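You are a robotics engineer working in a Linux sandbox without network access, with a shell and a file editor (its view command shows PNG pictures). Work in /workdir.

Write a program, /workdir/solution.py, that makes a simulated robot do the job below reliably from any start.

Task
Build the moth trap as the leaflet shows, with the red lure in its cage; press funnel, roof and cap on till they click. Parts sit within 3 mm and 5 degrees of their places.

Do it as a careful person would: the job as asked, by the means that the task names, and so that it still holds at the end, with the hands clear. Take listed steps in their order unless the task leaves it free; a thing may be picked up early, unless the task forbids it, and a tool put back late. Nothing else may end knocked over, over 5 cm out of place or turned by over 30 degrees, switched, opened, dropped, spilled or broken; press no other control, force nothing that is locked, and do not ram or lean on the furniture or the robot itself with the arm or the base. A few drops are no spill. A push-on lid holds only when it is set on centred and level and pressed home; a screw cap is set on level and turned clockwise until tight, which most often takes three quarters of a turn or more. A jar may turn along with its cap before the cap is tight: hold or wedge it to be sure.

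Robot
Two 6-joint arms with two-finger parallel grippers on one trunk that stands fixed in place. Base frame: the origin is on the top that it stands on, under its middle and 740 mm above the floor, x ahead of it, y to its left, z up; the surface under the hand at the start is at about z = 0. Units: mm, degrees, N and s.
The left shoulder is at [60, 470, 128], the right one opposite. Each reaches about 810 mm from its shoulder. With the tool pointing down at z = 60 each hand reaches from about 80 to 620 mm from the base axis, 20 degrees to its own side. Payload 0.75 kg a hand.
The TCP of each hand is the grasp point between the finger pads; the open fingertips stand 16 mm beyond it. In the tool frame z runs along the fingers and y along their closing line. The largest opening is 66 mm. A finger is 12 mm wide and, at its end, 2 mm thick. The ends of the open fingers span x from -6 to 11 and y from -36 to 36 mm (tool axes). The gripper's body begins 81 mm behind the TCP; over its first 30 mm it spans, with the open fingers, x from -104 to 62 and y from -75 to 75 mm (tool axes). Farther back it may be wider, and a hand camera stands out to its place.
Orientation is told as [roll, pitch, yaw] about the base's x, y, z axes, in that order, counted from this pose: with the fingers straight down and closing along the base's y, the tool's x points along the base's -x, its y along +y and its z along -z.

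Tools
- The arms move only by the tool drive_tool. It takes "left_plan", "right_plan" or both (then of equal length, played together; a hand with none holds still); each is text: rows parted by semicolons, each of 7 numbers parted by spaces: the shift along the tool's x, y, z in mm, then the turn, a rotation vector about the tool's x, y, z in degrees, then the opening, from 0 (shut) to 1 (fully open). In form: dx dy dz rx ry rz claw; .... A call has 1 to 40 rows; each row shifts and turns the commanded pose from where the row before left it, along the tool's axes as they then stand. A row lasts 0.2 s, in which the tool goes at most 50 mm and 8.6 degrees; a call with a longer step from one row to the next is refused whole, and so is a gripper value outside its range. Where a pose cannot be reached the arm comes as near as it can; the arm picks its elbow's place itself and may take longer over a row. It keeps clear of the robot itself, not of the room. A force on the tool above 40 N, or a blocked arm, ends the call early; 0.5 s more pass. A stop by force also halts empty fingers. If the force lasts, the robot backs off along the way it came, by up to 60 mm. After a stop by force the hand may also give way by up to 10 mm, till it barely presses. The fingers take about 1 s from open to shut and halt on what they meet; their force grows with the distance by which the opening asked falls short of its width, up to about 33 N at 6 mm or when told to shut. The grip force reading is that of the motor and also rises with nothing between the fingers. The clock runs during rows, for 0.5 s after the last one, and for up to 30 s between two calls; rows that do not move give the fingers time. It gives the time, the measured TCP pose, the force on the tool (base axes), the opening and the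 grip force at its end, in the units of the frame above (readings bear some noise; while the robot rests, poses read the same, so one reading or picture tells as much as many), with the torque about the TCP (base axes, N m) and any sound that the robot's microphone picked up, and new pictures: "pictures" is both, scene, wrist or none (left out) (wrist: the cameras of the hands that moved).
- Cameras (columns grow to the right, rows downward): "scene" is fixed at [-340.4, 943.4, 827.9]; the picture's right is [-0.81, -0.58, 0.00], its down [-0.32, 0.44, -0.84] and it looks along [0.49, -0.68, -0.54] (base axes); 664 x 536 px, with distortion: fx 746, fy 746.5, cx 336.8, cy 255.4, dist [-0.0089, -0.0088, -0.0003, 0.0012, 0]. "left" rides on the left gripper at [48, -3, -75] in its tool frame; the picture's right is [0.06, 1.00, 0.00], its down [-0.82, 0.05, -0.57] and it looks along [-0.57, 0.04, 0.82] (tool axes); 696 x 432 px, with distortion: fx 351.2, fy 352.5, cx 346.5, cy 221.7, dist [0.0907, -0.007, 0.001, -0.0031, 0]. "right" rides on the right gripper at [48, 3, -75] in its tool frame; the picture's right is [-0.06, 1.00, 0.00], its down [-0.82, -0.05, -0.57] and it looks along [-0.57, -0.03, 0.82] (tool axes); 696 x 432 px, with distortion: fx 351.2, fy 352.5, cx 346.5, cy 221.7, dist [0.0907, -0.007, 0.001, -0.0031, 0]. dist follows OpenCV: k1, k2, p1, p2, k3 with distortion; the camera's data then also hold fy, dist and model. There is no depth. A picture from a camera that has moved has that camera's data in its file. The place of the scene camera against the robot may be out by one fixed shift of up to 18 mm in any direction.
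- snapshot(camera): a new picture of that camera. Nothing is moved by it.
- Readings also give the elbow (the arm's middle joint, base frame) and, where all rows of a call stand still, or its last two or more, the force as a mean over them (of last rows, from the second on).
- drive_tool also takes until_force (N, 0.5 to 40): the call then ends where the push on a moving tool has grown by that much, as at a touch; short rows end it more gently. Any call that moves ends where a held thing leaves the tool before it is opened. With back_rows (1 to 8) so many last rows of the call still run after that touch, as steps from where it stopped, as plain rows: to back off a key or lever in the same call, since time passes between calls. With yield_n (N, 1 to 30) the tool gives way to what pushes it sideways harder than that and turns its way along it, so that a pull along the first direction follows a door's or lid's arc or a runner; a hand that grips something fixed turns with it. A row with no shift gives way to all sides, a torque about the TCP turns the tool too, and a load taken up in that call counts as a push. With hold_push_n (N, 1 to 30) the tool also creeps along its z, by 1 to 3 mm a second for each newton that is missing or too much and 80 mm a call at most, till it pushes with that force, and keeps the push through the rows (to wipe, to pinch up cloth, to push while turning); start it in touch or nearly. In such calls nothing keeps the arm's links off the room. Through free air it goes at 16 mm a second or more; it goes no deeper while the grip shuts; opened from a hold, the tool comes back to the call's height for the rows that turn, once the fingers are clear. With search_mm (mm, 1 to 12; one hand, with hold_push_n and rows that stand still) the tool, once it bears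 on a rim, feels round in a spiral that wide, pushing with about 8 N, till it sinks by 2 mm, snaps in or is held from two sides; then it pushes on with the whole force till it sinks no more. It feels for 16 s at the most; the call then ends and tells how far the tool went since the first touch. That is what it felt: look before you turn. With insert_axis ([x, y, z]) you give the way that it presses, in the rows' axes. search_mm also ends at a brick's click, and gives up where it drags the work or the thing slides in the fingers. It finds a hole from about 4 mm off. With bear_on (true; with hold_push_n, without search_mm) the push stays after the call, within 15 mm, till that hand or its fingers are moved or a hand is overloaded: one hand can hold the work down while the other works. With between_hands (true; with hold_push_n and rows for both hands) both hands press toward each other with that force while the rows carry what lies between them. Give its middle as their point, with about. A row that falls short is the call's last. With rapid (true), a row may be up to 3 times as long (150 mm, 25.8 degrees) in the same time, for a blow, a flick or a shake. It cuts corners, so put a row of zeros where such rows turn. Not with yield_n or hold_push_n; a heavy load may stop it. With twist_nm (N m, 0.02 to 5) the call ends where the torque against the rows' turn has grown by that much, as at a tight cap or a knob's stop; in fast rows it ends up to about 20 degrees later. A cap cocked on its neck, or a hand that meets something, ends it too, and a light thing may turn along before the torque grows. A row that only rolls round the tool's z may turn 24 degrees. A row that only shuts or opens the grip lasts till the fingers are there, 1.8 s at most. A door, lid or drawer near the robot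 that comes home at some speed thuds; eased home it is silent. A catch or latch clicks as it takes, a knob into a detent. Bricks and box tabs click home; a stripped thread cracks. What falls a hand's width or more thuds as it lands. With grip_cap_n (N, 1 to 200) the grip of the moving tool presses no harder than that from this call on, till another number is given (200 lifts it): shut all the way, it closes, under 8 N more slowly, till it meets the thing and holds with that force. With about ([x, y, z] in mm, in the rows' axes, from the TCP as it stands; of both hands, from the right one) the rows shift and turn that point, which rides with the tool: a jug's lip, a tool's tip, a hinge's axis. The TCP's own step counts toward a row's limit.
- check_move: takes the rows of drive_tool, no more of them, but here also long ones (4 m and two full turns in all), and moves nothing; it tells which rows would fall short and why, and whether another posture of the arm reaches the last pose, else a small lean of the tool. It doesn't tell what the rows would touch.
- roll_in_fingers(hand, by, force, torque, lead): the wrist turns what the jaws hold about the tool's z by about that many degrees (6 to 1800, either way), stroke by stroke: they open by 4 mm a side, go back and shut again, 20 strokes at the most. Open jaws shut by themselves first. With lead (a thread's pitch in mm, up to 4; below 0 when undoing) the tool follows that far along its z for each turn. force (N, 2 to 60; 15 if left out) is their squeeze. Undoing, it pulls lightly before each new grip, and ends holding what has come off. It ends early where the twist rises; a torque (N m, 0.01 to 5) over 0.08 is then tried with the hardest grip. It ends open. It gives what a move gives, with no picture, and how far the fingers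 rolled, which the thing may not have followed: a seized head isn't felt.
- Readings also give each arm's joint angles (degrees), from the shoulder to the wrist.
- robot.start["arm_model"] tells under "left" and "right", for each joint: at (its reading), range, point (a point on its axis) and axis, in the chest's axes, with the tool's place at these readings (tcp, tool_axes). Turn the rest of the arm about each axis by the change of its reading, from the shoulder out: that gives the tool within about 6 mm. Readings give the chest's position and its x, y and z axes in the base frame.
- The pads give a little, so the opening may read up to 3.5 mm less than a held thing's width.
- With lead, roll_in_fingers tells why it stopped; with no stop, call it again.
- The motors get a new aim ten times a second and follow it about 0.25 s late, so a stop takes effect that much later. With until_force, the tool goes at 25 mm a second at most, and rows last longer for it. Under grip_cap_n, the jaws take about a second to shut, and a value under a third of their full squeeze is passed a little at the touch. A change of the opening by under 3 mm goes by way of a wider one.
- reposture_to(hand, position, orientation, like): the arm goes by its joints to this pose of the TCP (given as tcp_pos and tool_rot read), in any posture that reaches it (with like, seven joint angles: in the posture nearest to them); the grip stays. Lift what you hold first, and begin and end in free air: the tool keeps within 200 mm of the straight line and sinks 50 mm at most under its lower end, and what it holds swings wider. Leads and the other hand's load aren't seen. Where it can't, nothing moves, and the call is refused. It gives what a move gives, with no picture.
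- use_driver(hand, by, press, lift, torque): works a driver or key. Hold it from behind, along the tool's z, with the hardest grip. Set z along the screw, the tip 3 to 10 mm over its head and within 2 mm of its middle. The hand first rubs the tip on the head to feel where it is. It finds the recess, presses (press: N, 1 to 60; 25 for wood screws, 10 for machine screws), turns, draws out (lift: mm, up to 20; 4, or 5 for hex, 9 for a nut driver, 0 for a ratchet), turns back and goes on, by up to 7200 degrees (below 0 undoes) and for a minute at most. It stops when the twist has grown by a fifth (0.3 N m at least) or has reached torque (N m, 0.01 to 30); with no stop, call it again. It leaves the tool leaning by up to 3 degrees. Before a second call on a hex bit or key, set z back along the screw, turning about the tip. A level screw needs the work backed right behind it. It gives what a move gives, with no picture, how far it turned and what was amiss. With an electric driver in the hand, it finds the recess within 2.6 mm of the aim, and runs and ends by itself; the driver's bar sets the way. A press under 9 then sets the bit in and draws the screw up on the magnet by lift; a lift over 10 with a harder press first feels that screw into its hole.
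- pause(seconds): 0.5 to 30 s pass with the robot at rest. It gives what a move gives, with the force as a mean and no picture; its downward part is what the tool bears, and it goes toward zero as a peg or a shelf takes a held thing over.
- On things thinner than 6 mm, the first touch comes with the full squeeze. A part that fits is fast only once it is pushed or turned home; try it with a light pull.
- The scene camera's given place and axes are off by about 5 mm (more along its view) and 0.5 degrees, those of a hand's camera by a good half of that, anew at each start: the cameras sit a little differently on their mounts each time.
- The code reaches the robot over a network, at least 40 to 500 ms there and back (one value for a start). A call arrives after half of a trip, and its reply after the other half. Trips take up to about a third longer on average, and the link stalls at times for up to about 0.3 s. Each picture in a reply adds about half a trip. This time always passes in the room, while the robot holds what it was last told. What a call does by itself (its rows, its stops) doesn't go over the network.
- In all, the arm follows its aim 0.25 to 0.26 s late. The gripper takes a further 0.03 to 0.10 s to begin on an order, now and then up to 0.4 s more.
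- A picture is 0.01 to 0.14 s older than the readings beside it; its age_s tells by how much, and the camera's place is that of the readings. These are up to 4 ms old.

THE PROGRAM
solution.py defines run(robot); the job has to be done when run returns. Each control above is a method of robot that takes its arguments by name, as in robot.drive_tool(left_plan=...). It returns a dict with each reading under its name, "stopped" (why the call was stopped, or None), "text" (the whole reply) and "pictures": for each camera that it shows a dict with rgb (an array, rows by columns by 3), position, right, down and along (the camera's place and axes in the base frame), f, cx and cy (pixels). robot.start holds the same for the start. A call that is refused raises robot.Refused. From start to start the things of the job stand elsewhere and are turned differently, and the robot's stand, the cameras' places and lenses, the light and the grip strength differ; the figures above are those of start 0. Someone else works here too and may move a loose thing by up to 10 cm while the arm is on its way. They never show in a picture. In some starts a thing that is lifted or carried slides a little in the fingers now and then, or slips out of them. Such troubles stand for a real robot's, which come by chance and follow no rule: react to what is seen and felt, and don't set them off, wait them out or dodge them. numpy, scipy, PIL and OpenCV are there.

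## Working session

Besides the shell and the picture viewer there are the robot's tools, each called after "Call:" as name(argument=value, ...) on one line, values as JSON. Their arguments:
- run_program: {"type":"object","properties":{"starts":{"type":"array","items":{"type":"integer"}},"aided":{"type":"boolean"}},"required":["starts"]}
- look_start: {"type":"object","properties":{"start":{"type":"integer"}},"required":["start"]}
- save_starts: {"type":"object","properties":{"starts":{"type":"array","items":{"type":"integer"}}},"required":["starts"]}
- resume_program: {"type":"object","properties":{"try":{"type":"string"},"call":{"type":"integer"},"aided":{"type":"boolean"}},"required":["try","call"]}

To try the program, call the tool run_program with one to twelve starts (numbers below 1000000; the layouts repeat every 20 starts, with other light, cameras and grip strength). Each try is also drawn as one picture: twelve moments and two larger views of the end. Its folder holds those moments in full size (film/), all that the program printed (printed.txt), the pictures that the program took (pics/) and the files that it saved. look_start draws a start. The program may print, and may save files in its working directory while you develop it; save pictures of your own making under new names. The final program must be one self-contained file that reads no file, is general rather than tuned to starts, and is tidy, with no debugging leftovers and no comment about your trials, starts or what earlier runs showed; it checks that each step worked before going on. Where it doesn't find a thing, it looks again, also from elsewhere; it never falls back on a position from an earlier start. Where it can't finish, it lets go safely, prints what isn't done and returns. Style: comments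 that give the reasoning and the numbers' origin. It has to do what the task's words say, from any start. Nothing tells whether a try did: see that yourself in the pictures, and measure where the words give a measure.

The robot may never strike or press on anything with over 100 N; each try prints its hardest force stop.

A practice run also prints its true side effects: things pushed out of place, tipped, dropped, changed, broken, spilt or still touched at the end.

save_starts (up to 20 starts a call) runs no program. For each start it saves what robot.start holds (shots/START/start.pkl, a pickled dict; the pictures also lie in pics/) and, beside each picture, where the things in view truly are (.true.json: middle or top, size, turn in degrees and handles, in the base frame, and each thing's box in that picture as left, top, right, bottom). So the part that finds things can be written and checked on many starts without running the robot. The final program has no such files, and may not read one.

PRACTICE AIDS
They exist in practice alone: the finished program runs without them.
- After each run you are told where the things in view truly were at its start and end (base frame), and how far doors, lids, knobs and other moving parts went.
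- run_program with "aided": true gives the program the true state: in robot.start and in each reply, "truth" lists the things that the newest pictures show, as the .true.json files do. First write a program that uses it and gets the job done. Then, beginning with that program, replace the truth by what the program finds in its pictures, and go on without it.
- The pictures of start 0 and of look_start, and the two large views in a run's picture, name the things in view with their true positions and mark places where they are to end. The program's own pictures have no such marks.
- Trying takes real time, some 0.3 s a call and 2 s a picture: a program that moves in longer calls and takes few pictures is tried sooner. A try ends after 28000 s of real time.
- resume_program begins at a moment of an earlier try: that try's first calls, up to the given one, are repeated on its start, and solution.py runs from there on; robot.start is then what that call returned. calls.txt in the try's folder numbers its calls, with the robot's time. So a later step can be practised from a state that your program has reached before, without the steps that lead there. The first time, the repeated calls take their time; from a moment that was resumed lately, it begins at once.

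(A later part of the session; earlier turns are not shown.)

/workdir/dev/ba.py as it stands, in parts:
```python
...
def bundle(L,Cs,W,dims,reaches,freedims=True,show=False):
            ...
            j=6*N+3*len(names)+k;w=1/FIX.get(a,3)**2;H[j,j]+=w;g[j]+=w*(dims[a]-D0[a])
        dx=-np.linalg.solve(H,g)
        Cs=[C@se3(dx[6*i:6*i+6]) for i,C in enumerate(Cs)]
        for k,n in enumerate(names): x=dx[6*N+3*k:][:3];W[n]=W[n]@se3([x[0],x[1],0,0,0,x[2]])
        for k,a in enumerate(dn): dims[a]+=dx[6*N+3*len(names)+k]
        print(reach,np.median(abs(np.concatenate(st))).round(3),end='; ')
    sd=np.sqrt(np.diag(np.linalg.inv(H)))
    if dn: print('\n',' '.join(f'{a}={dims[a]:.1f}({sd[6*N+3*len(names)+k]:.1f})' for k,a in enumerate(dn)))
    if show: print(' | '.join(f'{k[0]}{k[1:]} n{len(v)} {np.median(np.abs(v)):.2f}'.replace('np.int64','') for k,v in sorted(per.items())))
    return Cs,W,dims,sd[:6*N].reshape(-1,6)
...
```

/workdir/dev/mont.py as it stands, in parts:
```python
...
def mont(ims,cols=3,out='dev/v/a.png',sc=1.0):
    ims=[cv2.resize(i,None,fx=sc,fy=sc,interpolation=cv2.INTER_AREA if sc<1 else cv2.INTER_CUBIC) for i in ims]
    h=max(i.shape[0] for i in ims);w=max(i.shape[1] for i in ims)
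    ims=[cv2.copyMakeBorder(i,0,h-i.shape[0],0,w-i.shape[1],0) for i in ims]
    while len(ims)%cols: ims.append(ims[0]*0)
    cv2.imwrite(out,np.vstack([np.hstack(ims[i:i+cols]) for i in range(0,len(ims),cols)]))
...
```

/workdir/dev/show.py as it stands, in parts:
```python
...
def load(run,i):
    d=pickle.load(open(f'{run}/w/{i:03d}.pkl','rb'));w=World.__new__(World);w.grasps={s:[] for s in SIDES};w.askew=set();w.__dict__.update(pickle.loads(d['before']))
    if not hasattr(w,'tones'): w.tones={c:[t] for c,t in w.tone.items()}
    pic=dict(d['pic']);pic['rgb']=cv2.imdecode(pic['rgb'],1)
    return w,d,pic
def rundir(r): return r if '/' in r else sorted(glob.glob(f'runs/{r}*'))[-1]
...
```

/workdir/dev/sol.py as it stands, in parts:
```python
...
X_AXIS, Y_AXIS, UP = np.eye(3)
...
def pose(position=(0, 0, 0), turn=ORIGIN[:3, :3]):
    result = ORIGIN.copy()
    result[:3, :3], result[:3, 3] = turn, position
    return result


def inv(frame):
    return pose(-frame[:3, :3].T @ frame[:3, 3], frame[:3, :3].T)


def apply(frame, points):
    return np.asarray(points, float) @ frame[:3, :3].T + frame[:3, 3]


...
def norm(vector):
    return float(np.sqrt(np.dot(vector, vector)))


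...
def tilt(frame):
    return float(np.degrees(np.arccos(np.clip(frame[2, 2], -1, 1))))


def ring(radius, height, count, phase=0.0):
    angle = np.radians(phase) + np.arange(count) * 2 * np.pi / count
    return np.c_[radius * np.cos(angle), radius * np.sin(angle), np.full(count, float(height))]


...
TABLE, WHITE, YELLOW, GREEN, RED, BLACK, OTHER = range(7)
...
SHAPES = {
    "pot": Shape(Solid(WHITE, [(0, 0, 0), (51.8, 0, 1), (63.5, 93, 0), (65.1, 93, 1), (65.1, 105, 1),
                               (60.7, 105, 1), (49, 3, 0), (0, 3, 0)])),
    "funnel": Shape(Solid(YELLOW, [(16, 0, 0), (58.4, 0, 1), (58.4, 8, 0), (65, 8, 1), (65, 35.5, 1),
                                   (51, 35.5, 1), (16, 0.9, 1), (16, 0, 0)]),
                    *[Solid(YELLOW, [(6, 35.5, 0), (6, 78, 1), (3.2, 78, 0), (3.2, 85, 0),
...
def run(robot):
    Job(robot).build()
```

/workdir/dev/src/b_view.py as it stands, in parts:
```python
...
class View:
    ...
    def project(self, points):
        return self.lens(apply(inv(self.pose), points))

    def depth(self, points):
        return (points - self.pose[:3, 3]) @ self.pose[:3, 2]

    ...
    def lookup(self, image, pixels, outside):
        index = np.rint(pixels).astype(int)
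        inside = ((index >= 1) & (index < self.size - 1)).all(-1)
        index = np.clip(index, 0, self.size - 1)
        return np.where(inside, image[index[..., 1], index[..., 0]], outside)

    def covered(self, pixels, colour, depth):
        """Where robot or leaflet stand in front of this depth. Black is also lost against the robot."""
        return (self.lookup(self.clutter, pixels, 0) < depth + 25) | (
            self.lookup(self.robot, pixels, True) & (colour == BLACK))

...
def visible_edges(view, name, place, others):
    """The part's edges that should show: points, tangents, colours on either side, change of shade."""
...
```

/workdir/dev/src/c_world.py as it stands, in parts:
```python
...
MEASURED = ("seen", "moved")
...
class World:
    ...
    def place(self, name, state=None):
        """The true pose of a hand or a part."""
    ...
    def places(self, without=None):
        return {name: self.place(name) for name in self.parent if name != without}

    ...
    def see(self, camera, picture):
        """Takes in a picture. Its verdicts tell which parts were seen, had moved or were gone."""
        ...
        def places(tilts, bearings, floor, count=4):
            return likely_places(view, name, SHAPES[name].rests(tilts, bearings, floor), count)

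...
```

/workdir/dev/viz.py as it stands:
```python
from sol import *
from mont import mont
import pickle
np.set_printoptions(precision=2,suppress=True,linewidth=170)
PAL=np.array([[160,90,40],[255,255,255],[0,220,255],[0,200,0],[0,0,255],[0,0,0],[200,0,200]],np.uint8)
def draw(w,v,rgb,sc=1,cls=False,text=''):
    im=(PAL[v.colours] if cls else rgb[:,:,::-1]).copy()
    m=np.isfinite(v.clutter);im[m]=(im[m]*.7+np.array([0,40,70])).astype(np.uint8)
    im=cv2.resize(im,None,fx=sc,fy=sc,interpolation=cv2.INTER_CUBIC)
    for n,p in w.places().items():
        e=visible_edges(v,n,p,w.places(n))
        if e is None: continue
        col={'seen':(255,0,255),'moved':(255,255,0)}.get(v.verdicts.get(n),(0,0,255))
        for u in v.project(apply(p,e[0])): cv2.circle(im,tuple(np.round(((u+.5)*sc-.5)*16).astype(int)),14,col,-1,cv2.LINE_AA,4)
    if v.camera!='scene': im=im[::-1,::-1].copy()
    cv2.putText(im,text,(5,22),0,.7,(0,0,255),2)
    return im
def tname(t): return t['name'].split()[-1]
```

Call:
run_program(starts=[63,64], aided=true)

```text
start 63: the program ran to its end; ended at 2325 s after 1689 calls; force stops 0; side effects: trap roof was dropped, not set down; trap funnel was dropped, not set down; picture: runs/037_start63/film.png
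truly, at the start (base frame, mm): trap pot middle [103.0, 143.0, 53.0], turned -11.0 degrees; lure cage middle [377.0, 104.0, 27.0], turned 26.0 degrees; moth lure middle [351.0, -56.0, 11.0], turned -100.0 degrees; trap funnel middle [323.0, 358.0, 44.0], turned -77.0 degrees; trap roof middle [393.0, -280.0, 20.0], turned 132.0 degrees; trap cap middle [278.0, 2.0, 13.0], turned -3.0 degrees
truly, at the end (base frame, mm): trap pot middle [141.0, 47.0, 59.0], turned 31.0 degrees; lure cage middle [350.0, -115.0, 29.0], turned 74.0 degrees; trap funnel middle [363.0, -86.0, 81.0], turned -115.0 degrees; trap roof middle [352.0, -112.0, 34.0], turned -25.0 degrees; trap cap middle [261.0, -199.0, 13.0], turned -12.0 degrees
[c1673] The cap did not go in.
[c1674] Trouble: the cap does not go into its seat.
[c1689] Not fitted: cap

start 64: the program ran to its end; ended at 3133 s after 1763 calls; force stops 0; side effects: none; picture: runs/037_start64/film.png
truly, at the start (base frame, mm): trap pot middle [159.0, 134.0, 53.0], turned 8.0 degrees; lure cage middle [221.0, -49.0, 27.0], turned -54.0 degrees; moth lure middle [376.0, 37.0, 11.0], turned -32.0 degrees; trap funnel middle [237.0, 340.0, 44.0], turned 120.0 degrees; trap roof middle [310.0, -203.0, 20.0], turned 144.0 degrees; trap cap middle [309.0, 172.0, 13.0], turned -166.0 degrees; trap leaflet middle [551.0, 349.0, 133.0], turned -88.0 degrees
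truly, at the end (base frame, mm): trap pot middle [143.0, 105.0, 53.0], turned 25.0 degrees; lure cage middle [143.0, 106.0, 202.0], turned 69.0 degrees; trap funnel middle [143.0, 105.0, 141.0], turned 107.0 degrees; trap roof middle [143.0, 105.0, 195.0], turned -73.0 degrees; trap cap middle [324.0, 196.0, 13.0], turned 95.0 degrees; trap leaflet middle [551.0, 349.0, 133.0], turned -88.0 degrees
[c1748] The cap did not go in.
[c1749] Trouble: the cap does not go into its seat.
[c1763] Not fitted: cap
```

```bash
cd /workdir; for s in 63 64; do echo == $s; grep -v "^  #\|settle\|   dip\|   aim\|doubt" runs/037_start$s/log.txt | cut -c1-150 | head -90; done
```

```text
== 63
STEP funnel
   plan funnel (0.1, 'left', 20, 0, 66.0)
   grip True [-0.4 -0.3  0.   0.  -0.1  0.4] -1.1
! c35 t68 None thud left [199.3, 204.3, 194.3] 27.0
DROP funnel 17 32 [201. 199. 198.] pot [105. 143.]
Trouble: the funnel slipped out of the fingers.
STEP funnel
   plan funnel (0.3, 'left', 20, 0, 66.0)
   grip True [ 0.   0.4 -0.  -0.1 -0.   0.1] 2.0
   press 0 [ 0.5 -0.1  1.9 -0.2 -0.2  0. ] [0.3, -2.3, 1.5] 
  ! c74 t126 None snap left [162.8, 145.6, 158.9] 11.1
   press 5 [ 0.4 -0.1  0.3  0.1 -0.2  0.1] [0.9, 0.9, 8.1] snap
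   seated seen [ 0.2 -0.1  0.3  0.   0.1 -0.2]
STEP roof
   plan roof (np.float64(3.5), 'right', 30, 0, 66.0)
   grip True [ 1.2  1.1 -0.9  0.   0.1 -0.1] 8.1
! c93 t160 None thud right [340.0, -65.5, 246.3] 57.0
DROP roof 23 48 [346. -71. 244.] pot [105. 142.]
Trouble: the roof slipped out of the fingers.
STEP roof
   plan roof (0.5, 'left', 20, 0, 66.0)
   grip True [-0.1  0.2 -1.   0.  -0.   0. ] 3.4
   press 0 [-0.1  3.1  1.1 -0.4 -0.1  0.1] [1.2, -4.8, 2.4] 
  ! c140 t269 None snap left [106.4, 151.5, 210.7] 41.1
   press 5 [ 0.1  1.6 -0.1 -0.  -0.  -0.3] [-0.2, 1.8, 4.6] snap
   seated seen [-0.2 -0.4  0.2 -0.2 -0.2  0.4]
STEP cage
   plan cage (0.3, 'left', 20, 0, 66.0)
   grip True [ 0.1  1.1 -0.4  0.   0.2  0.2] 2.1
! c159 t304 None thud, thud left [338.0, 98.4, 276.4] 44.0
DROP cage 12 28 [339.  92. 280.] pot [106. 144.]
Trouble: the cage slipped out of the fingers.
STEP cage
   plan cage (6.8, 'left', 40, 84, 66.0)
   grip True [ 0.1 -0.1  0.3 -0.1 -0.  -0.1] 0.1
   seated seen [ 0.1  0.3  0.2  0.6 -1.4 -0. ]
STEP lure
   plan lure (np.float64(6.8), 'left', 20, 90, 66.0)
   grip True [ 1.4  1.1  1.8 -0.1  0.4  1.1] 12.7
! c218 t434 None thud, thud left [199.9, 41.4, 249.7] 27.9
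DROP lure 33 67 [195.  32. 257.] pot [106. 144.]
Trouble: the lure slipped out of the fingers.
STEP lure
   plan lure (np.float64(11.5), 'right', 0, 90, 66.0)
   grip True [ 0.7  0.1  1.  -0.  -0.2  0. ] 0.1
   red 0.38 1.0
STEP cap
   plan cap (1.3, 'left', 20, 0, 66.0)
   grip True [-0.3  0.4 -1.4  0.1 -0.3  0.1] 1.2
! c276 t564 None thud left [140.2, 106.4, 293.2] 56.1
DROP cap 23 32 [140. 100. 297.] pot [106. 144.]
Trouble: the cap slipped out of the fingers.
STEP cap
   plan cap (7.0, 'right', 40, 90, 66.0)
   grip True [-0.8  0.1  1.1  0.1 -0.2  0.1] -0.8
! c362 t692 None pop right [115.2, 141.1, 261.7] 40.1
The cap did not go in.
The cap did not go in.
The cap did not go in.
Trouble: the cap does not go into its seat.
   put 3 [-0.6 -0.2  2.7  0.1  0.7  0. ] 7.4
STEP cap
   plan cap (3.4, 'right', 40, 0, 66.0)
   grip True [ 0.   0.5  1.5  0.1 -0.5  0.4] -1.2
The cap did not go in.
   again [-3.8 21.2 -0.1  0.2  0.2  1. ]
The cap did not go in.
The cap did not go in.
Trouble: the cap does not go into its seat.
   put 6 [-2.2 -0.   0.9  0.   0.3  0.4] 14.9
STEP cap
   plan cap (3.4, 'right', 40, 0, 66.0)
   grip True [-0.1 -0.7 -0.3  0.1  0.1 -0.3] 0.5
The cap did not go in.
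   again [12.7 31.3 -0.1 -0.4  0.1 -4.5]
The cap did not go in.
The cap did not go in.
Trouble: the cap does not go into its seat.
   put 3 [-1.5 -2.   1.  -0.7  0.2 -0. ] 7.4
STEP cap
   plan cap (3.9, 'right', 40, 0, 66.0)
   grip True [-0.8  0.7  1.4 -0.  -0.3  0.4] -1.6
The cap did not go in.
The cap did not go in.
The cap did not go in.
Trouble: the cap does not go into its seat.
   put 3 [-1.3  0.2  0.6 -0.3  0.6  0.5] 10.0
STEP cap
   plan cap (4.0, 'right', 40, 0, 66.0)
   grip True [ 0.5 -0.2  0.6 -0.4  0.3  0.3] 0.2
== 64
STEP funnel
   plan funnel (0.3, 'left', 20, 0, 66.0)
   grip True [ 0.1 -0.5 -0.8  0.   0.1 -0.1] 1.2
! c31 t88 stopped in row 11 (left hand): the held thing left the tool None left [215.9, 238.9, 203.7] 0.0
DROP funnel 15 22 [212. 244. 204.] pot [156. 134.]
Trouble: the funnel slipped out of the fingers.
   rearrange pot 9.1 5.1 [160.  60.  -0.] [0. 0. 1.]
   plan pot (0.1, 'right', 20, 0, 66.0)
   plan pot (0.4, 'left', 20, 0, 66.0)
   grip True [ 0.4  0.3 -1.1 -0.  -0.3  0.1] 1.9
   put 6 [-0.3 -3.7 -0.2  0.5  0.3 -0.2] 9.0
STEP funnel
   plan funnel (0.4, 'left', 20, 0, 66.0)
   grip True [-0.2 -0.2  0.2  0.1  0.2 -0.2] 1.8
   press 0 [ 0.6 -0.7  1.4 -0.3 -0.2  0. ] [0.6, -3.3, 1.8] 
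  ! c104 t266 None snap left [110.7, 83.5, 159.9] 10.9
   press 5 [-0.  -0.7  0.5 -0.2  0.1 -0.1] [0.3, -0.5, 12.7] snap
   seated seen [ 0.2 -0.3  0.1  0.1  0.1 -1.4]
STEP roof
   plan roof (0.7, 'right', 20, 0, 66.0)
   grip True [-0.4  0.  -1.8 -0.2  0.2  0.1] 2.6
! c123 t306 None thud right [195.5, 31.5, 249.4] 56.7
DROP roof 20 25 [192.  32. 252.] pot [161.  61.]
Trouble: the roof slipped out of the fingers.
STEP roof
   plan roof (6.0, 'right', 43, 73, 66.0)
   grip True [ 0.4  1.  -1.2 -0.   0.1 -0.2] 1.1
   press 0 [ 0.2 -0.5  1.1  0.  -0.1 -0. ] [0.4, 5.0, 2.5] 
  ! c194 t534 None snap right [160.2, 63.9, 211.4] 40.9
   press 5 [ 0.2 -0.1  0.1 -0.   0.1  0.2] [0.1, -1.2, 3.7] snap
   seated seen [-0.2  0.1 -0.3  0.   0.   0.3]
STEP cage
   plan cage (np.float64(5.4), 'right', 50, 0, 66.0)
   grip True [ 0.4  1.   0.7  0.   0.1 -0.2] 0.5
! c218 t601 None thud right [155.4, 66.0, 285.0] 45.1
DROP cage 29 31 [153.  65. 288.] pot [158.  65.]
Trouble: the cage slipped out of the fingers.
   seated hidden [0. 0. 0. 0. 0. 0.]
   seated hidden [0. 0. 0. 0. 0. 0.]
   seated gone [0. 0. 0. 0. 0. 0.]
   seated gone [0. 0. 0. 0. 0. 0.]
   seated gone [0. 0. 0. 0. 0. 0.]
STEP cage
   plan cage (np.float64(10.9), 'left', 40, 92, 66.0)
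   grip True [ 0.1  0.6 -0.   0.1  0.  -0.2] -1.1
! c258 t711 stopped in row 1 (left hand): the held thing left the tool None left [207.2, 113.5, 233.3] 0.0
Trouble: the cage slipped out of the fingers.
   seated hidden [0. 0. 0. 0. 0. 0.]
   seated gone [0. 0. 0. 0. 0. 0.]
   seated gone [0. 0. 0. 0. 0. 0.]
   seated gone [0. 0. 0. 0. 0. 0.]
   seated gone [0. 0. 0. 0. 0. 0.]
STEP cage
   plan cage None
   rearrange cage inf 0.2 [200. 260.  -0.] [0. 0. 1.]
   plan cage None
   rearrange cage inf 0.3 [140. 260.  -0.] [0. 0. 1.]
   plan cage None
   rearrange cage inf 6.2 [218.6 241.4  11.2] [-0.7  0.7  0.1]
   plan cage None
   rearrange cage inf 6.5 [226.4 260.   11.2] [-1.   0.   0.1]
   plan cage None
   rearrange cage inf 6.5 [121.4 241.4  11.2] [0.7 0.7 0.1]
   plan cage None
   rearrange cage inf 6.6 [166.4 260.   11.2] [-1.   0.   0.1]
   plan cage None
   rearrange cage inf 6.6 [181.4 241.4  11.2] [0.7 0.7 0.1]
   plan cage None
   rearrange cage inf 6.9 [113.6 260.   11.2] [1.  0.  0.1]
   plan cage None
   rearrange cage inf 6.9 [200.  233.6  11.2] [0.  1.  0.1]
   plan cage None
   rearrange cage inf 6.9 [173.6 260.   11.2] [1.  0.  0.1]
   plan cage None
   rearrange cage inf 7.7 [181.4 278.6  11.2] [ 0.7 -0.7  0.1]
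   plan cage None
   rearrange cage inf 7.8 [140.  233.6  11.2] [0.  1.  0.1]
   plan cage None
   rearrange cage inf 8.3 [140.  286.4  11.2] [-0.  -1.   0.1]
   plan cage None
   rearrange cage inf 8.5 [158.6 241.4  11.2] [-0.7  0.7  0.1]
   plan cage None
   rearrange cage inf 8.5 [200.  286.4  11.2] [-0.  -1.   0.1]
   plan cage None
   rearrange cage inf 10.2 [218.6 278.6  11.2] [-0.7 -0.7  0.1]
   plan cage None
   rearrange cage inf 10.5 [158.6 278.6  11.2] [-0.7 -0.7  0.1]
   plan cage None
   rearrange cage inf 11.4 [121.4 278.6  11.2] [ 0.7 -0.7  0.1]
   plan cage None
```

View /workdir/runs/037_start63/film.png

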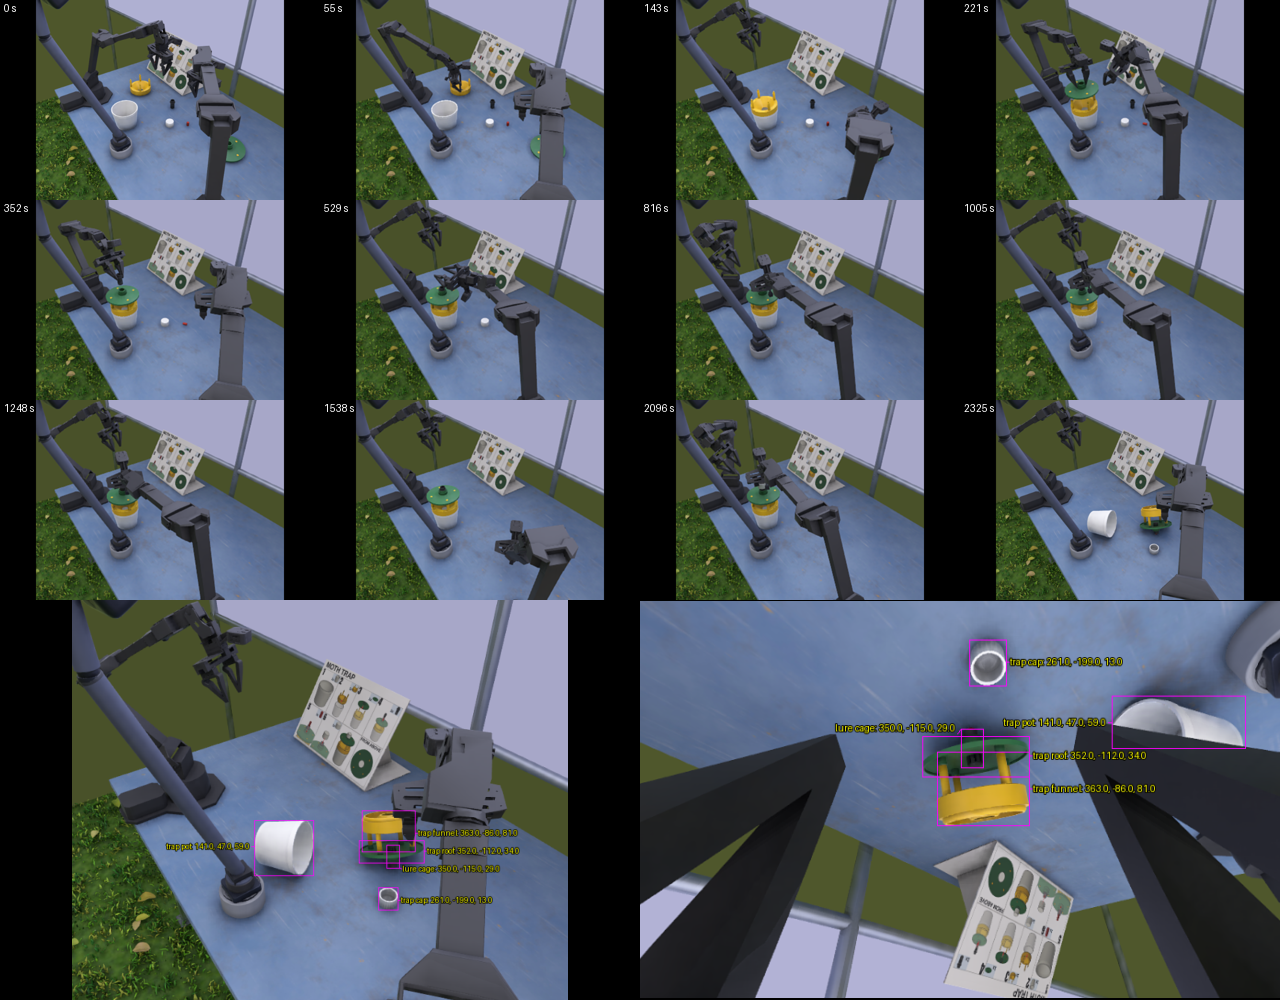

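View /workdir/runs/037_start64/film.png

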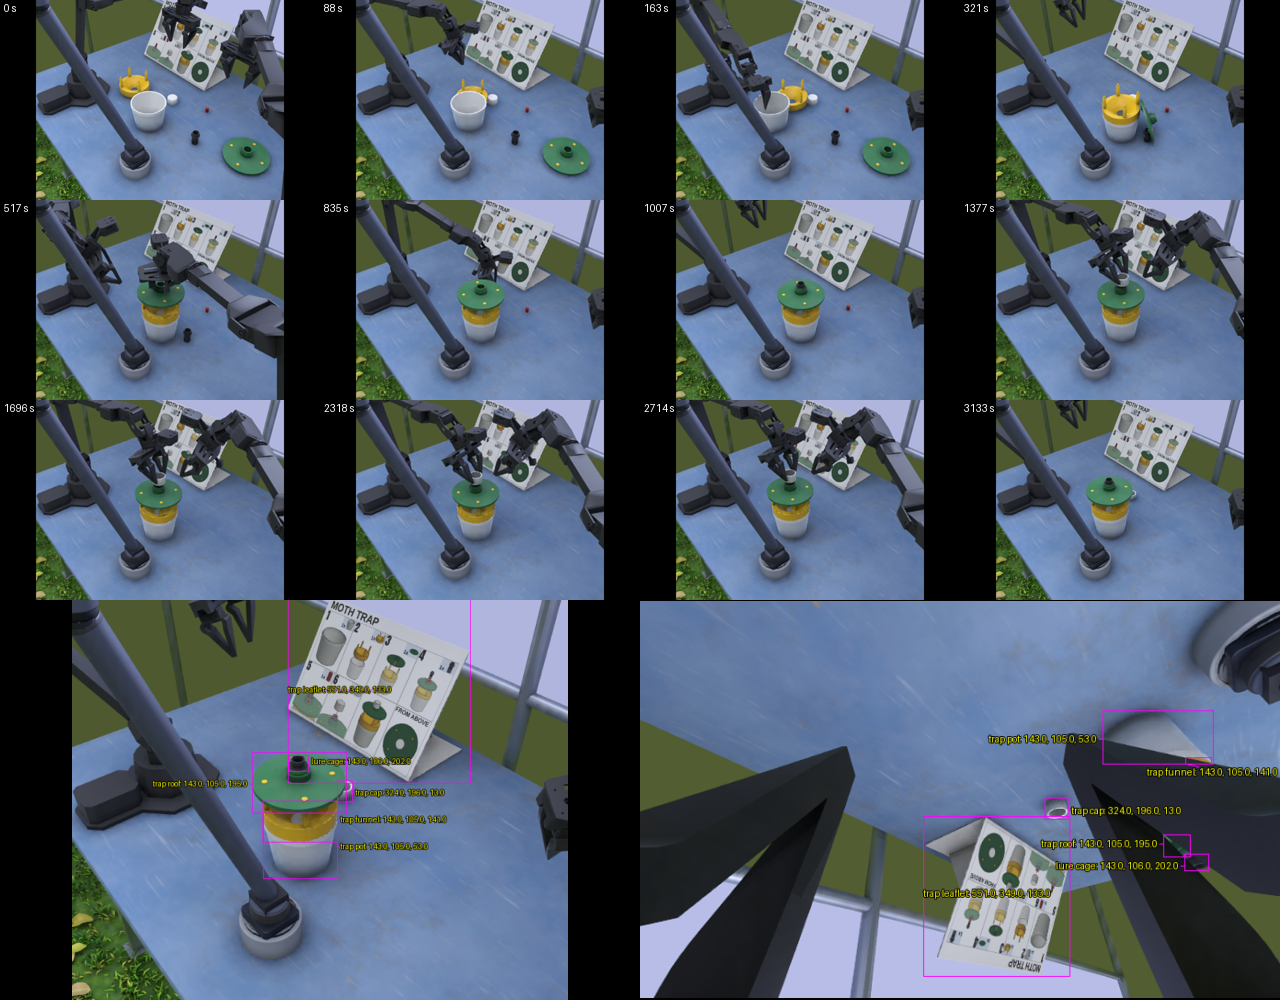

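```bash
cd /workdir; grep -A22 "DROP cap" runs/037_start63/log.txt | cut -c1-150; echo; grep -n -A22 "DROP cap" runs/037_start64/log.txt | cut -c1-150;  grep -v "^  #\|settle\|   dip\|   aim\|doubt\|rearrange cage\|plan cage None" runs/037_start64/log.txt | cut -c1-150 | sed -n '50,100p'
```

```text
DROP cap 23 32 [140. 100. 297.] pot [106. 144.]
Trouble: the cap slipped out of the fingers.
  #87 c280 t570 left roof:s(3,-1,-0) cap:m(-1,-3,-0)
STEP cap
  #88 c283 t578 right funnel:s(3,-1,-0) cap:s(-1,-2,-0)
   plan cap (7.0, 'right', 40, 90, 66.0)
  #89 c285 t586 right cap:s(-2,-2,-0)
   settle 1 [ 1.1 -0.9 -1.7 -0.2 -0.1 -0.4] -1.8
  #90 c288 t589 right cap:s(-2,-2,-0)
   settle 0 [-0.7 -0.7  0.2 -0.  -0.1 -0.6] 1.0
  #91 c290 t591 right cap:s(-2,-2,-0)
   settle 1 [ 0.8 -0.1 -1.1 -0.1  0.2 -0.1] -0.8
   grip True [-0.8  0.1  1.1  0.1 -0.2  0.1] -0.8
  #92 c296 t597 right cap:s(-2,-2,1)
  #93 c299 t612 right roof:s(3,-0,-0) cap:s(2,-1,1) cage:s(2,1,-0)
  #94 c301 t622 left roof:s(3,-1,-0) cap:s(2,-1,1) cage:s(2,0,-0)
   doubt 0.34 [  15.1   -0.1   19.5   -2.3 -130.4    1.4]
   settle 1 [ 8.  -1.9 -8.2 -1.4 -0.1 -0.7] 9.9
  #95 c304 t625 right roof:s(2,-2,-1) cap:s(1,-1,0) cage:s(1,-2,-0)
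  #96 c305 t625 left roof:s(2,-1,-1) cap:s(2,-0,1)
   doubt 0.32 [  15.4   -0.1   18.9   -2.1 -130.2    1.1]
   settle 3 [ 8.7 -1.  -7.8 -0.7 -0.1 -0.9] 7.5
   settle 1 [ 7.8 -2.1 -8.  -1.2  0.  -0.4] 10.7

255:DROP cap 14 22 [179. 244. 122.] pot [158.  65.]
256-Trouble: the cap slipped out of the fingers.
257-  #123 c329 t861 left pot:s(-2,-1,-0) funnel:s(-3,-1,-0) roof:s(-2,-1,0) cap:m(-2,1,-0) cage:s(-3,1,0) lure:s(-1,1,-0)
258-STEP cage
259-  #124 c332 t870 left cap:s(-2,1,-0) cage:s(-3,1,0) lure:s(-1,1,-0)
260-   plan cage (np.float64(11.2), 'left', 10, 84, 66.0)
261-  #125 c334 t878 left cap:s(-2,1,-0) cage:s(-3,-0,0)
262-   settle 1 [ 1.4 -0.1  0.4 -0.2 -0.2  0.3] -2.1
263-  #126 c337 t882 left cap:s(-2,1,-0) cage:s(-3,-0,0)
264-   settle 0 [-0.2 -1.1  0.7  0.1  0.4  0.1] 1.0
265-  #127 c339 t886 left cap:s(-2,1,-0) cage:s(-3,-0,0)
266-   settle 1 [ 1.1 -0.   0.7 -0.1 -0.1 -0. ] -1.7
267-   grip True [-1.1  0.  -0.7  0.1  0.1  0. ] -1.7
268-  #128 c345 t895 left cage:s(-3,1,-0)
269-  #129 c348 t913 left roof:t(-2,-1,0) cage:s(-3,-1,0)
270-  #130 c350 t920 right roof:s(-2,-1,0) cap:s(-2,1,-0)
271-  #131 c352 t926 right roof:s(-2,-1,0) cage:s(-3,0,0) lure:s(-1,1,-0)
272-  #132 c354 t931 right roof:s(-2,-1,0) cage:s(-3,-1,0)
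273-   doubt 0.54 [-38.   -0.3  18.7 146.3   2.1 104.2]
274-   settle 0 [ 1.3 -0.7  1.3  0.1  0.2 -0.2] 1.3
275-  #133 c356 t934 left roof:s(-2,-0,0) cage:s(-2,-0,0)
276-  #134 c357 t934 right roof:s(-2,-0,0) cage:s(-2,-0,0)
277-   doubt 0.3 [-38.1  -0.8  18.8 143.7  10.  102.1]
   seated gone [0. 0. 0. 0. 0. 0.]
   seated gone [0. 0. 0. 0. 0. 0.]
   seated gone [0. 0. 0. 0. 0. 0.]
STEP cage
   rearrange cap inf 10.1 [160. 260.  -0.] [0. 0. 1.]
   plan cap (np.float64(0.4), 'left', 20, 0, 66.0)
   grip True [-0.8 -0.9  0.3 -0.1 -0.2  0.2] 1.8
DROP cap 14 22 [179. 244. 122.] pot [158.  65.]
Trouble: the cap slipped out of the fingers.
STEP cage
   plan cage (np.float64(11.2), 'left', 10, 84, 66.0)
   grip True [-1.1  0.  -0.7  0.1  0.1  0. ] -1.7
   seated seen [0.  0.  0.2 0.3 0.1 0. ]
STEP lure
   plan lure (0.3, 'left', 20, 0, 66.0)
   grip True [ 0.5 -0.5 -0.4 -0.2 -0.3 -0.5] 0.9
! c385 t994 stopped in row 16 (left hand): the held thing left the tool thud left [376.9, 38.2, 272.7] 0.2
DROP lure 19 27 [377.  45. 275.] pot [158.  65.]
Trouble: the lure slipped out of the fingers.
STEP lure
   plan lure (0.5, 'left', 20, 0, 66.0)
   grip True [-0.1 -0.5  0.2 -0.2  0.   0.1] 1.0
   red 0.36 1.0
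STEP cap
   plan cap (0.3, 'left', 20, 0, 66.0)
   grip True [ 0.1 -0.7  0.8 -0.3  0.  -0.3] 1.5
! c449 t1132 None pop left [157.6, 58.0, 250.8] 39.9
The cap did not go in.
The cap did not go in.
The cap did not go in.
Trouble: the cap does not go into its seat.
   put 3 [0.4 1.1 1.  0.8 0.1 0.6] 11.4
STEP cap
   plan cap (0.1, 'left', 20, 0, 66.0)
   grip True [-0.9 -0.7 -0.8 -0.2  0.3  0.1] 1.4
The cap did not go in.
The cap did not go in.
The cap did not go in.
Trouble: the cap does not go into its seat.
   put 3 [ 0.4 -0.8  0.6  0.5  0.3  0.5] 11.0
STEP cap
   plan cap (0.2, 'left', 20, 0, 66.0)
   grip True [ 0.2 -0.3 -0.1  0.   0.  -0. ] 0.1
The cap did not go in.
The cap did not go in.
The cap did not go in.
Trouble: the cap does not go into its seat.
   put 3 [-1.  -0.9  0.8 -0.1  0.6 -0.3] 9.4
STEP cap
   plan cap (1.0, 'left', 20, 0, 66.0)
   grip True [ 0.7  0.3  0.6 -0.3 -0.1 -0.3] -2.1
```

```bash
cd /workdir; export OMP_NUM_THREADS=1; cat > dev/crop.py <<'EOF'
# usage: crop.py run part "[idx]" : crops round the believed place of a part, raw and with overlay
from show import *
ims=[];name=sys.argv[1]
for spec in sys.argv[2:]:
    r,idx=spec.split(':');run=rundir(r)
    for i in eval(idx):
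        w,d,pic=load(run,i);v=w.see(d['camera'],pic)
        if name not in w.parent: continue
        c=apply(w.place(name),SHAPES[name].middle);u=v.project(c);h=1.9*np.hypot(SHAPES[name].radius,SHAPES[name].height/2)*v.focal[0]/v.depth(c)
        k=240/(2*h);M=np.array([[k,0,120-k*u[0]],[0,k,120-k*u[1]]])
        im=cv2.warpAffine(pic['rgb'][:,:,::-1],M,(240,240),flags=cv2.INTER_CUBIC);o=im.copy()
        e=visible_edges(v,name,w.place(name),w.places(name))
        if e is not None:
            for p in v.project(apply(w.place(name),e[0])): cv2.circle(o,tuple(np.rint(M@[*p,1]).astype(int)),1,(255,0,255),-1)
        if v.camera!='scene': im,o=im[::-1,::-1].copy(),o[::-1,::-1].copy()
        cv2.putText(im,f'{i} {v.verdicts.get(name)}',(3,16),0,.55,(0,0,255),1);ims+=[im,o]
        print(i,v.verdicts.get(name),f't{tilt(w.place(name)):.0f}',[t[2:] for t in getattr(v,'tried',[]) if t[0]==name and t[3][0]>.5],[n[1:] for n in getattr(v,'notes',[]) if n[0]==name])
mont(ims,6,sc=0.9)
EOF
python dev/crop.py cap "037_start63:[87,88,89,90,91,94]" "037_start64:[123,124,125]" | sed 's/np.float64//g; s/np.int64//g; s/array//g'
```

```text
87 moved t90 [((33), ([0.88,  inf, 1.  , 0.99, 0.09, 0.87]), ([ 141., -203.,   21.]), 90), ((36), ([0.91,  inf, 1.  , 0.99, 0.09, 0.84]), ([ 142., -203.,   21.]), 90), ((33), ([0.88,  inf, 1.  , 0.99, 0.09, 0.87]), ([ 141., -203.,   21.]), 90)] [((1.0), (0.99), (0.13), (0.91), (0.5))]
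88 seen t90 [] [((1.0), (0.99), (0.04), (0.93), (1.6))]
89 seen t90 [] [((1.0), (1.0), (0.03), (0.93), (1.1))]
90 seen t90 [] [((1.0), (0.99), (0.04), (0.99), (1.1))]
91 seen t90 [] [((1.0), (0.98), (0.03), (0.94), (2.0))]
94 seen t5 [] [((0.65), (0.79), (0.01), (0.86), (11.3))]
123 moved t0 [((67), ([0.88,  inf, 0.92, 0.96, 0.04, 0.9 ]), ([269., 254.,  13.]), 0), ((16), ([0.76,  inf, 0.93, 0.96, 0.04, 0.91]), ([270., 253.,  12.]), 178)] [((0.92), (0.96), (0.04), (0.89), (0.4))]
124 seen t0 [] [((0.98), (0.99), (0.05), (0.99), (1.8))]
125 seen t0 [] [((0.75), (0.9), (0.03), (0.67), (7.1))]
```

View /workdir/dev/v/a.png

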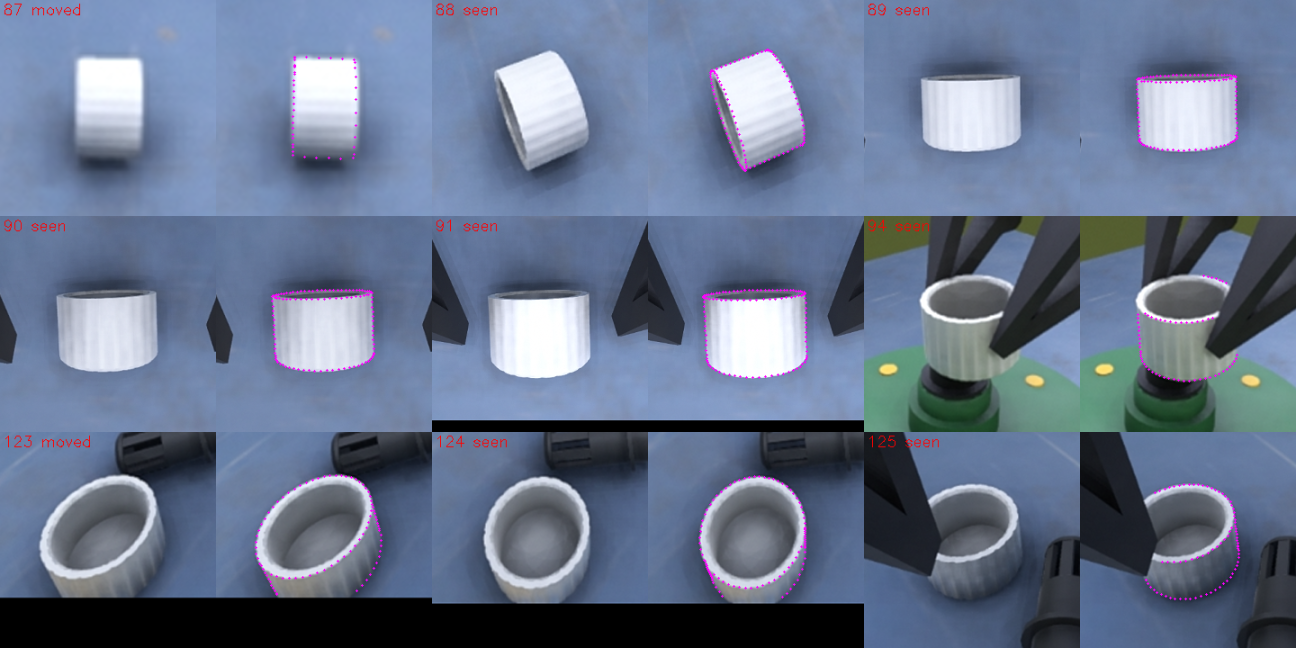

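```bash
cd /workdir; export OMP_NUM_THREADS=1; grep -n "^!\|Trouble\|Not fit" runs/037_start63/log.txt | tail -22 | cut -c1-170; cat > dev/t38.py <<'EOF'
from show import *
import glob,re
from multiprocessing import Pool
def mouth(view,place):
    eye=apply(inv(place),view.pose[:3,3]);sh=SHAPES['cap'];top=eye[2]>sh.height/2;z=sh.height*top
    cos=abs(eye[2]-z)/norm(eye-z*UP);scale=view.focal[0]/norm(eye)
    out=[]
    for pts in (np.vstack([ring(r,z,12) for r in (4,8,12)]),ring(19.1,z,24)):
        p=apply(place,pts);u=view.project(p);ok=~view.covered(u,WHITE,view.depth(p))
        g=view.lookup(view.image.mean(2),u,0)[ok]
        out.append((np.median(g) if len(g) else np.nan,ok.mean()))
    return top,cos,scale,out[0][0]/out[1][0],min(out[0][1],out[1][1])
def one(run):
    rows=[]
    for l in open(run+'/log.txt'):
        m=re.match(r'  #(\d+) .*cap:[sm]',l)
        if not m: continue
        i=int(m[1])
        if '037' in run and i>140: break
        w,d,pic=load(run,i);v=w.see(d['camera'],pic)
        if v.verdicts.get('cap') in MEASURED: rows.append((run[5:],i,str(w.parent['cap']),*mouth(v,w.place('cap'))))
    return rows
if __name__=='__main__':
    with Pool(4) as p: R=sum(p.map(one,sorted(glob.glob('runs/034*'))+sorted(glob.glob('runs/037*'))),[])
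    pickle.dump(R,open('/tmp/mouth.pkl','wb'))
EOF
nproc; time python dev/t38.py; python - <<'EOF'
import pickle,numpy as np
R=pickle.load(open('/tmp/mouth.pkl','rb'))
good=[r for r in R if r[0].startswith('034') and r[7]>.5]
for lo,hi in ((0,.15),(.15,.3),(.3,.5),(.5,1.01)):
  for a,b in ((0,.7),(.7,1.1),(1.1,2),(2,9)):
    x=[r[6] for r in good if r[3] and lo<=r[4]<hi and a<=r[5]<b]
    if x: print('closed cos',lo,'scale',a,len(x),np.percentile(x,[0,5,50,100]).round(2))
for r in R:
    if r[0].startswith('037') and (r[1]>85 and '63' in r[0] and r[1]<106 or r[1]>122): print(r[:4],np.round(r[4:],2))
EOF
```

```text
23:! c35 t68 None thud left [199.3, 204.3, 194.3] 27.0
25:Trouble: the funnel slipped out of the fingers.
64:! c93 t160 None thud right [340.0, -65.5, 246.3] 57.0
66:Trouble: the roof slipped out of the fingers.
108:! c159 t304 None thud, thud left [338.0, 98.4, 276.4] 44.0
110:Trouble: the cage slipped out of the fingers.
149:! c218 t434 None thud, thud left [199.9, 41.4, 249.7] 27.9
151:Trouble: the lure slipped out of the fingers.
188:! c276 t564 None thud left [140.2, 106.4, 293.2] 56.1
190:Trouble: the cap slipped out of the fingers.
256:! c362 t692 None pop right [115.2, 141.1, 261.7] 40.1
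452:Trouble: the cap does not go into its seat.
578:Trouble: the cap does not go into its seat.
705:Trouble: the cap does not go into its seat.
874:Trouble: the cap does not go into its seat.
1038:Trouble: the cap does not go into its seat.
1040:! c1677 t2309 None thud right [243.0, -217.7, 42.1] 39.5
1045:Not fitted: cap
1
closed cos 0 scale 0.7 3 [1.01 1.02 1.06 1.13]
closed cos 0.15 scale 0.7 29 [0.68 0.74 1.06 1.25]
closed cos 0.15 scale 1.1 1 [1.06 1.06 1.06 1.06]
closed cos 0.15 scale 2 6 [1.   1.   1.02 1.04]
closed cos 0.3 scale 0 9 [0.63 0.68 1.08 1.21]
closed cos 0.3 scale 0.7 16 [0.39 0.45 1.09 1.12]
closed cos 0.3 scale 1.1 13 [1.   1.02 1.09 1.15]
closed cos 0.3 scale 2 6 [0.97 0.97 1.   1.11]
closed cos 0.5 scale 0 86 [1.   1.03 1.09 1.18]
closed cos 0.5 scale 0.7 93 [0.96 1.01 1.05 1.11]
closed cos 0.5 scale 1.1 27 [1.   1.01 1.04 1.08]
closed cos 0.5 scale 2 59 [0.93 0.95 1.   1.06]
('037_start63', 86, 'left', np.True_) [0.56 3.56 1.   0.71]
('037_start63', 87, 'None', np.False_) [0.   0.68 1.04 1.  ]
('037_start63', 88, 'None', np.True_) [0.12 1.52 0.76 1.  ]
('037_start63', 89, 'None', np.True_) [0.07 2.34 0.76 1.  ]
('037_start63', 90, 'None', np.True_) [0.09 2.93 0.66 1.  ]
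('037_start63', 91, 'None', np.True_) [0.09 3.8  0.76 1.  ]
('037_start63', 92, 'right', np.True_) [0.18 3.85 0.84 0.75]
('037_start63', 93, 'right', np.True_) [0.13 3.85 0.65 0.75]
('037_start63', 94, 'right', np.True_) [0.46 1.61 0.4  0.42]
('037_start63', 95, 'right', np.True_) [0.12 3.85 0.49 0.79]
('037_start63', 96, 'right', np.True_) [0.42 1.6  0.41 0.38]
('037_start63', 97, 'right', np.True_) [0.08 3.88 2.56 0.79]
('037_start63', 98, 'right', np.True_) [0.45 1.57 0.63 0.38]
('037_start63', 99, 'right', np.True_) [0.05 3.88 1.41 0.79]
('037_start63', 100, 'right', np.True_) [0.42 1.55 0.51 0.38]
('037_start63', 101, 'right', np.True_) [0.02 3.88 1.2  0.79]
('037_start63', 102, 'right', np.True_) [0.4  1.51 0.44 0.38]
('037_start63', 104, 'right', np.True_) [0.41 1.53 0.45 0.38]
('037_start63', 105, 'right', np.True_) [0.47 1.54 0.47 0.38]
('037_start63', 123, 'right', np.True_) [0.44 1.55 0.45 0.42]
('037_start63', 124, 'right', np.True_) [0.05 3.95 1.16 0.88]
('037_start63', 125, 'right', np.True_) [0.44 1.54 0.45 0.38]
('037_start63', 126, 'right', np.True_) [0.05 3.95 1.15 0.88]
('037_start63', 127, 'right', np.True_) [0.44 1.55 0.43 0.38]
('037_start63', 128, 'right', np.True_) [0.02 4.   1.25 0.83]
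('037_start63', 129, 'right', np.True_) [0.45 1.56 0.53 0.38]
('037_start63', 130, 'right', np.True_) [0.04 4.03 1.42 0.83]
('037_start63', 131, 'right', np.True_) [0.44 1.55 0.61 0.42]
('037_start63', 132, 'right', np.True_) [0.04 4.   1.28 0.79]
('037_start63', 133, 'right', np.True_) [0.45 1.56 0.5  0.42]
('037_start63', 134, 'right', np.True_) [0.04 3.97 1.09 0.88]
('037_start63', 135, 'right', np.True_) [0.45 1.56 0.51 0.38]
('037_start63', 136, 'right', np.True_) [0.05 3.97 1.29 0.88]
('037_start63', 137, 'right', np.True_) [0.44 1.56 0.47 0.38]
('037_start63', 138, 'right', np.True_) [0.05 3.97 1.18 0.88]
('037_start63', 139, 'right', np.True_) [0.43 1.54 0.49 0.38]
('037_start63', 140, 'right', np.True_) [0.05 3.97 1.18 0.88]
('037_start64', 123, 'None', np.True_) [0.8  1.41 0.45 1.  ]
('037_start64', 124, 'None', np.True_) [0.93 1.52 0.5  1.  ]
('037_start64', 125, 'None', np.True_) [0.72 1.92 0.39 0.67]
('037_start64', 126, 'None', np.True_) [0.63 2.2  0.39 0.62]
('037_start64', 127, 'None', np.True_) [0.49 2.51 0.38 0.58]
('037_start64', 130, 'None', np.True_) [0.67 0.71 0.38 1.  ]
real	5m20.748s
user	9m31.255s
sys	0m1.842s
```

```bash
cd /workdir; sed -n '1018,1046p' runs/037_start63/log.txt | cut -c1-150; grep "^c16[67]" runs/037_start63/moves.txt | cut -c1-170; export OMP_NUM_THREADS=1; ls runs/037_start63/w | tail -1
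```

```text
   dip 5.5 -13.6 [-0.2 -0.7] 14.4 
   settle 1 [ 0.7  1.8 -8.1 -0.9 -0.2 -0.1] 11.3
  #327 c1631 t2248 right roof:s(1,-1,-0) cap:s(2,-1,1)
  #328 c1632 t2248 left roof:s(2,-1,-0) cap:s(2,-1,1) cage:s(2,-1,0)
   doubt 0.34 [  16.3   -0.1   18.5  -81.1 -113.3   33.7]
   aim 10 0.62 -12.8
   dip 5.5 -13.1 [-0.6 -1.7] 15.0 
   settle 3 [ 0.6  2.  -7.3 -0.7  0.2  0.2] 8.2
  #329 c1649 t2266 right roof:s(2,-2,-0) cap:s(2,-1,1)
  #330 c1650 t2266 left roof:s(2,-2,-0) cap:s(2,-1,1)
   doubt 0.32 [  16.2   -0.1   18.4  -81.9 -112.7   34.2]
   aim 2 0.48 -13.0
   dip 5.5 -12.8 [-0.6 -1.7] 16.1 
   settle 3 [ 0.   1.  -7.9 -1.   0.   0.3] 12.5
  #331 c1659 t2276 right roof:s(2,-2,-0) cap:s(2,-0,1)
  #332 c1660 t2276 left roof:s(2,-1,-0) cap:s(2,-1,1) cage:s(2,-1,0)
   doubt 0.36 [  16.4   -0.    18.2  -81.4 -112.7   34.2]
   aim 11 0.81 -12.9
   dip 5.5 -12.6 [ 0.4 -2.9] 15.7 
The cap did not go in.
Trouble: the cap does not go into its seat.
  #333 c1675 t2292 right roof:s(2,-1,-0) cap:s(2,-0,1)
! c1677 t2309 None thud right [243.0, -217.7, 42.1] 39.5
  #334 c1678 t2309 right cap:s(-1,-4,0)
   settle 2 [-0.1  1.1 -0.1 -0.1 -0.1  0.2] 0.8
   put 6 [ 0.6 -1.9  0.7 -0.9  0.1 -0.4] 12.4
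  #335 c1688 t2320 right cap:s(-0,-3,-0)
Not fitted: cap
  leaflet [604.3 350.5   0. ] -89.33333333333333
c166 t322 l 19 [  91.2 -142.7  -72. ] at [271.4 189.6 298.7] [ -1.3   1.7 -50.5] F [-3.2  3.5 -2.9] g 66.0 0.0  
c1661 t2279 r 2 [-0.6 -3.  16.9] at [109.8 137.4 264.3] [  7.6 -49.1  86.1] F [-0.1  5.2  8.3] g 39.5 32.2  
c1662 t2280 r 2 [-0.2 -0.1  0.3] at [109.8 137.3 264.3] [  7.6 -49.1  86.1] F [-0.5  4.6  9.4] g 39.5 32.8  
c1663 t2281 r 2 [-0.  -0.   0.1] at [109.8 137.1 264.3] [  7.6 -49.1  86.1] F [-0.2  2.4  7.1] g 39.5 32.6  
c1664 t2282 r 2 [-0.  -0.1  0.1] at [109.7 137.  264.3] [  7.6 -49.   86.1] F [0.1 2.  6.1] g 39.5 31.9  
c1665 t2283 r 2 [-0.4 -0.2 -0.1] at [109.7 137.  264.3] [  7.6 -49.   86.1] F [-0.3  2.1  6.3] g 39.5 32.4  
c1666 t2284 r 2 [-0.5 -0.3 -0.3] at [109.7 136.3 264.5] [  7.7 -48.9  86. ] F [-0.3  2.9  8.6] g 39.5 32.6  
c1667 t2285 r 2 [-0.2 -0.2  0.8] at [109.7 136.  264.5] [  7.8 -48.8  86. ] F [-0.2  1.4  7.6] g 39.5 32.6  
c1668 t2286 r 2 [-0.4  0.1  0.5] at [109.7 135.8 264.5] [  7.8 -48.8  86. ] F [1.  3.5 6.2] g 39.5 32.2  
c1669 t2287 r 2 [-0.6 -0.2  0.1] at [109.6 135.7 264.5] [  8.3 -48.8  85.6] F [-0.1  4.5  6. ] g 39.5 32.9  
c1670 t2288 r 2 [-0.3  1.   1.1] at [109.7 136.1 264.4] [  8.4 -49.   85.5] F [0.2 2.8 6.8] g 39.5 32.9  
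c1671 t2289 r 2 [-0.9 -1.1 -1.7] at [109.8 135.8 264.5] [  9.  -49.   85.1] F [0.9 5.6 8. ] g 39.5 32.3  
c1672 t2290 r 3 [  0.9   5.  -24.9] at [110.3 136.5 264.3] [  9.  -49.1  85.1] F [-0.1 -2.  15.7] g 39.5 32.4  
c1673 t2291 r 2 [ 1.  -5.1 24.9] at [109.9 135.5 264.7] [  9.3 -49.3  84.9] F [0.5 5.1 9.1] g 39.5 32.5  
c1674 t2292 r 3 [-0.6  1.6 14.2] at [109.1 133.9 270. ] [ 10.3 -47.7  84.1] F [-0.8 -4.9 -1.8] g 39.5 33.0  
c1676 t2301 l 35 [158.   95.    4.5] at [186.1 335.9 341.9] [ -3.7 -19.9 -52.2] F [-0.2  0.2 -2.9] g 66.1 0.1  
c1677 t2309 r 32 [ -34.9 -406.  -204.8] at [ 243.  -217.7   42.1] [  7.  -40.5  36.5] F [ 1.5 -0.4 -0.6] g 39.5 32.9 thud 
c1679 t2310 r 4 [13.2 18.1 -8.6] at [ 254.1 -206.1   28.3] [  7.  -43.6  36.2] F [-0.6 -2.3  0.9] g 39.5 32.7  
335.pkl
```

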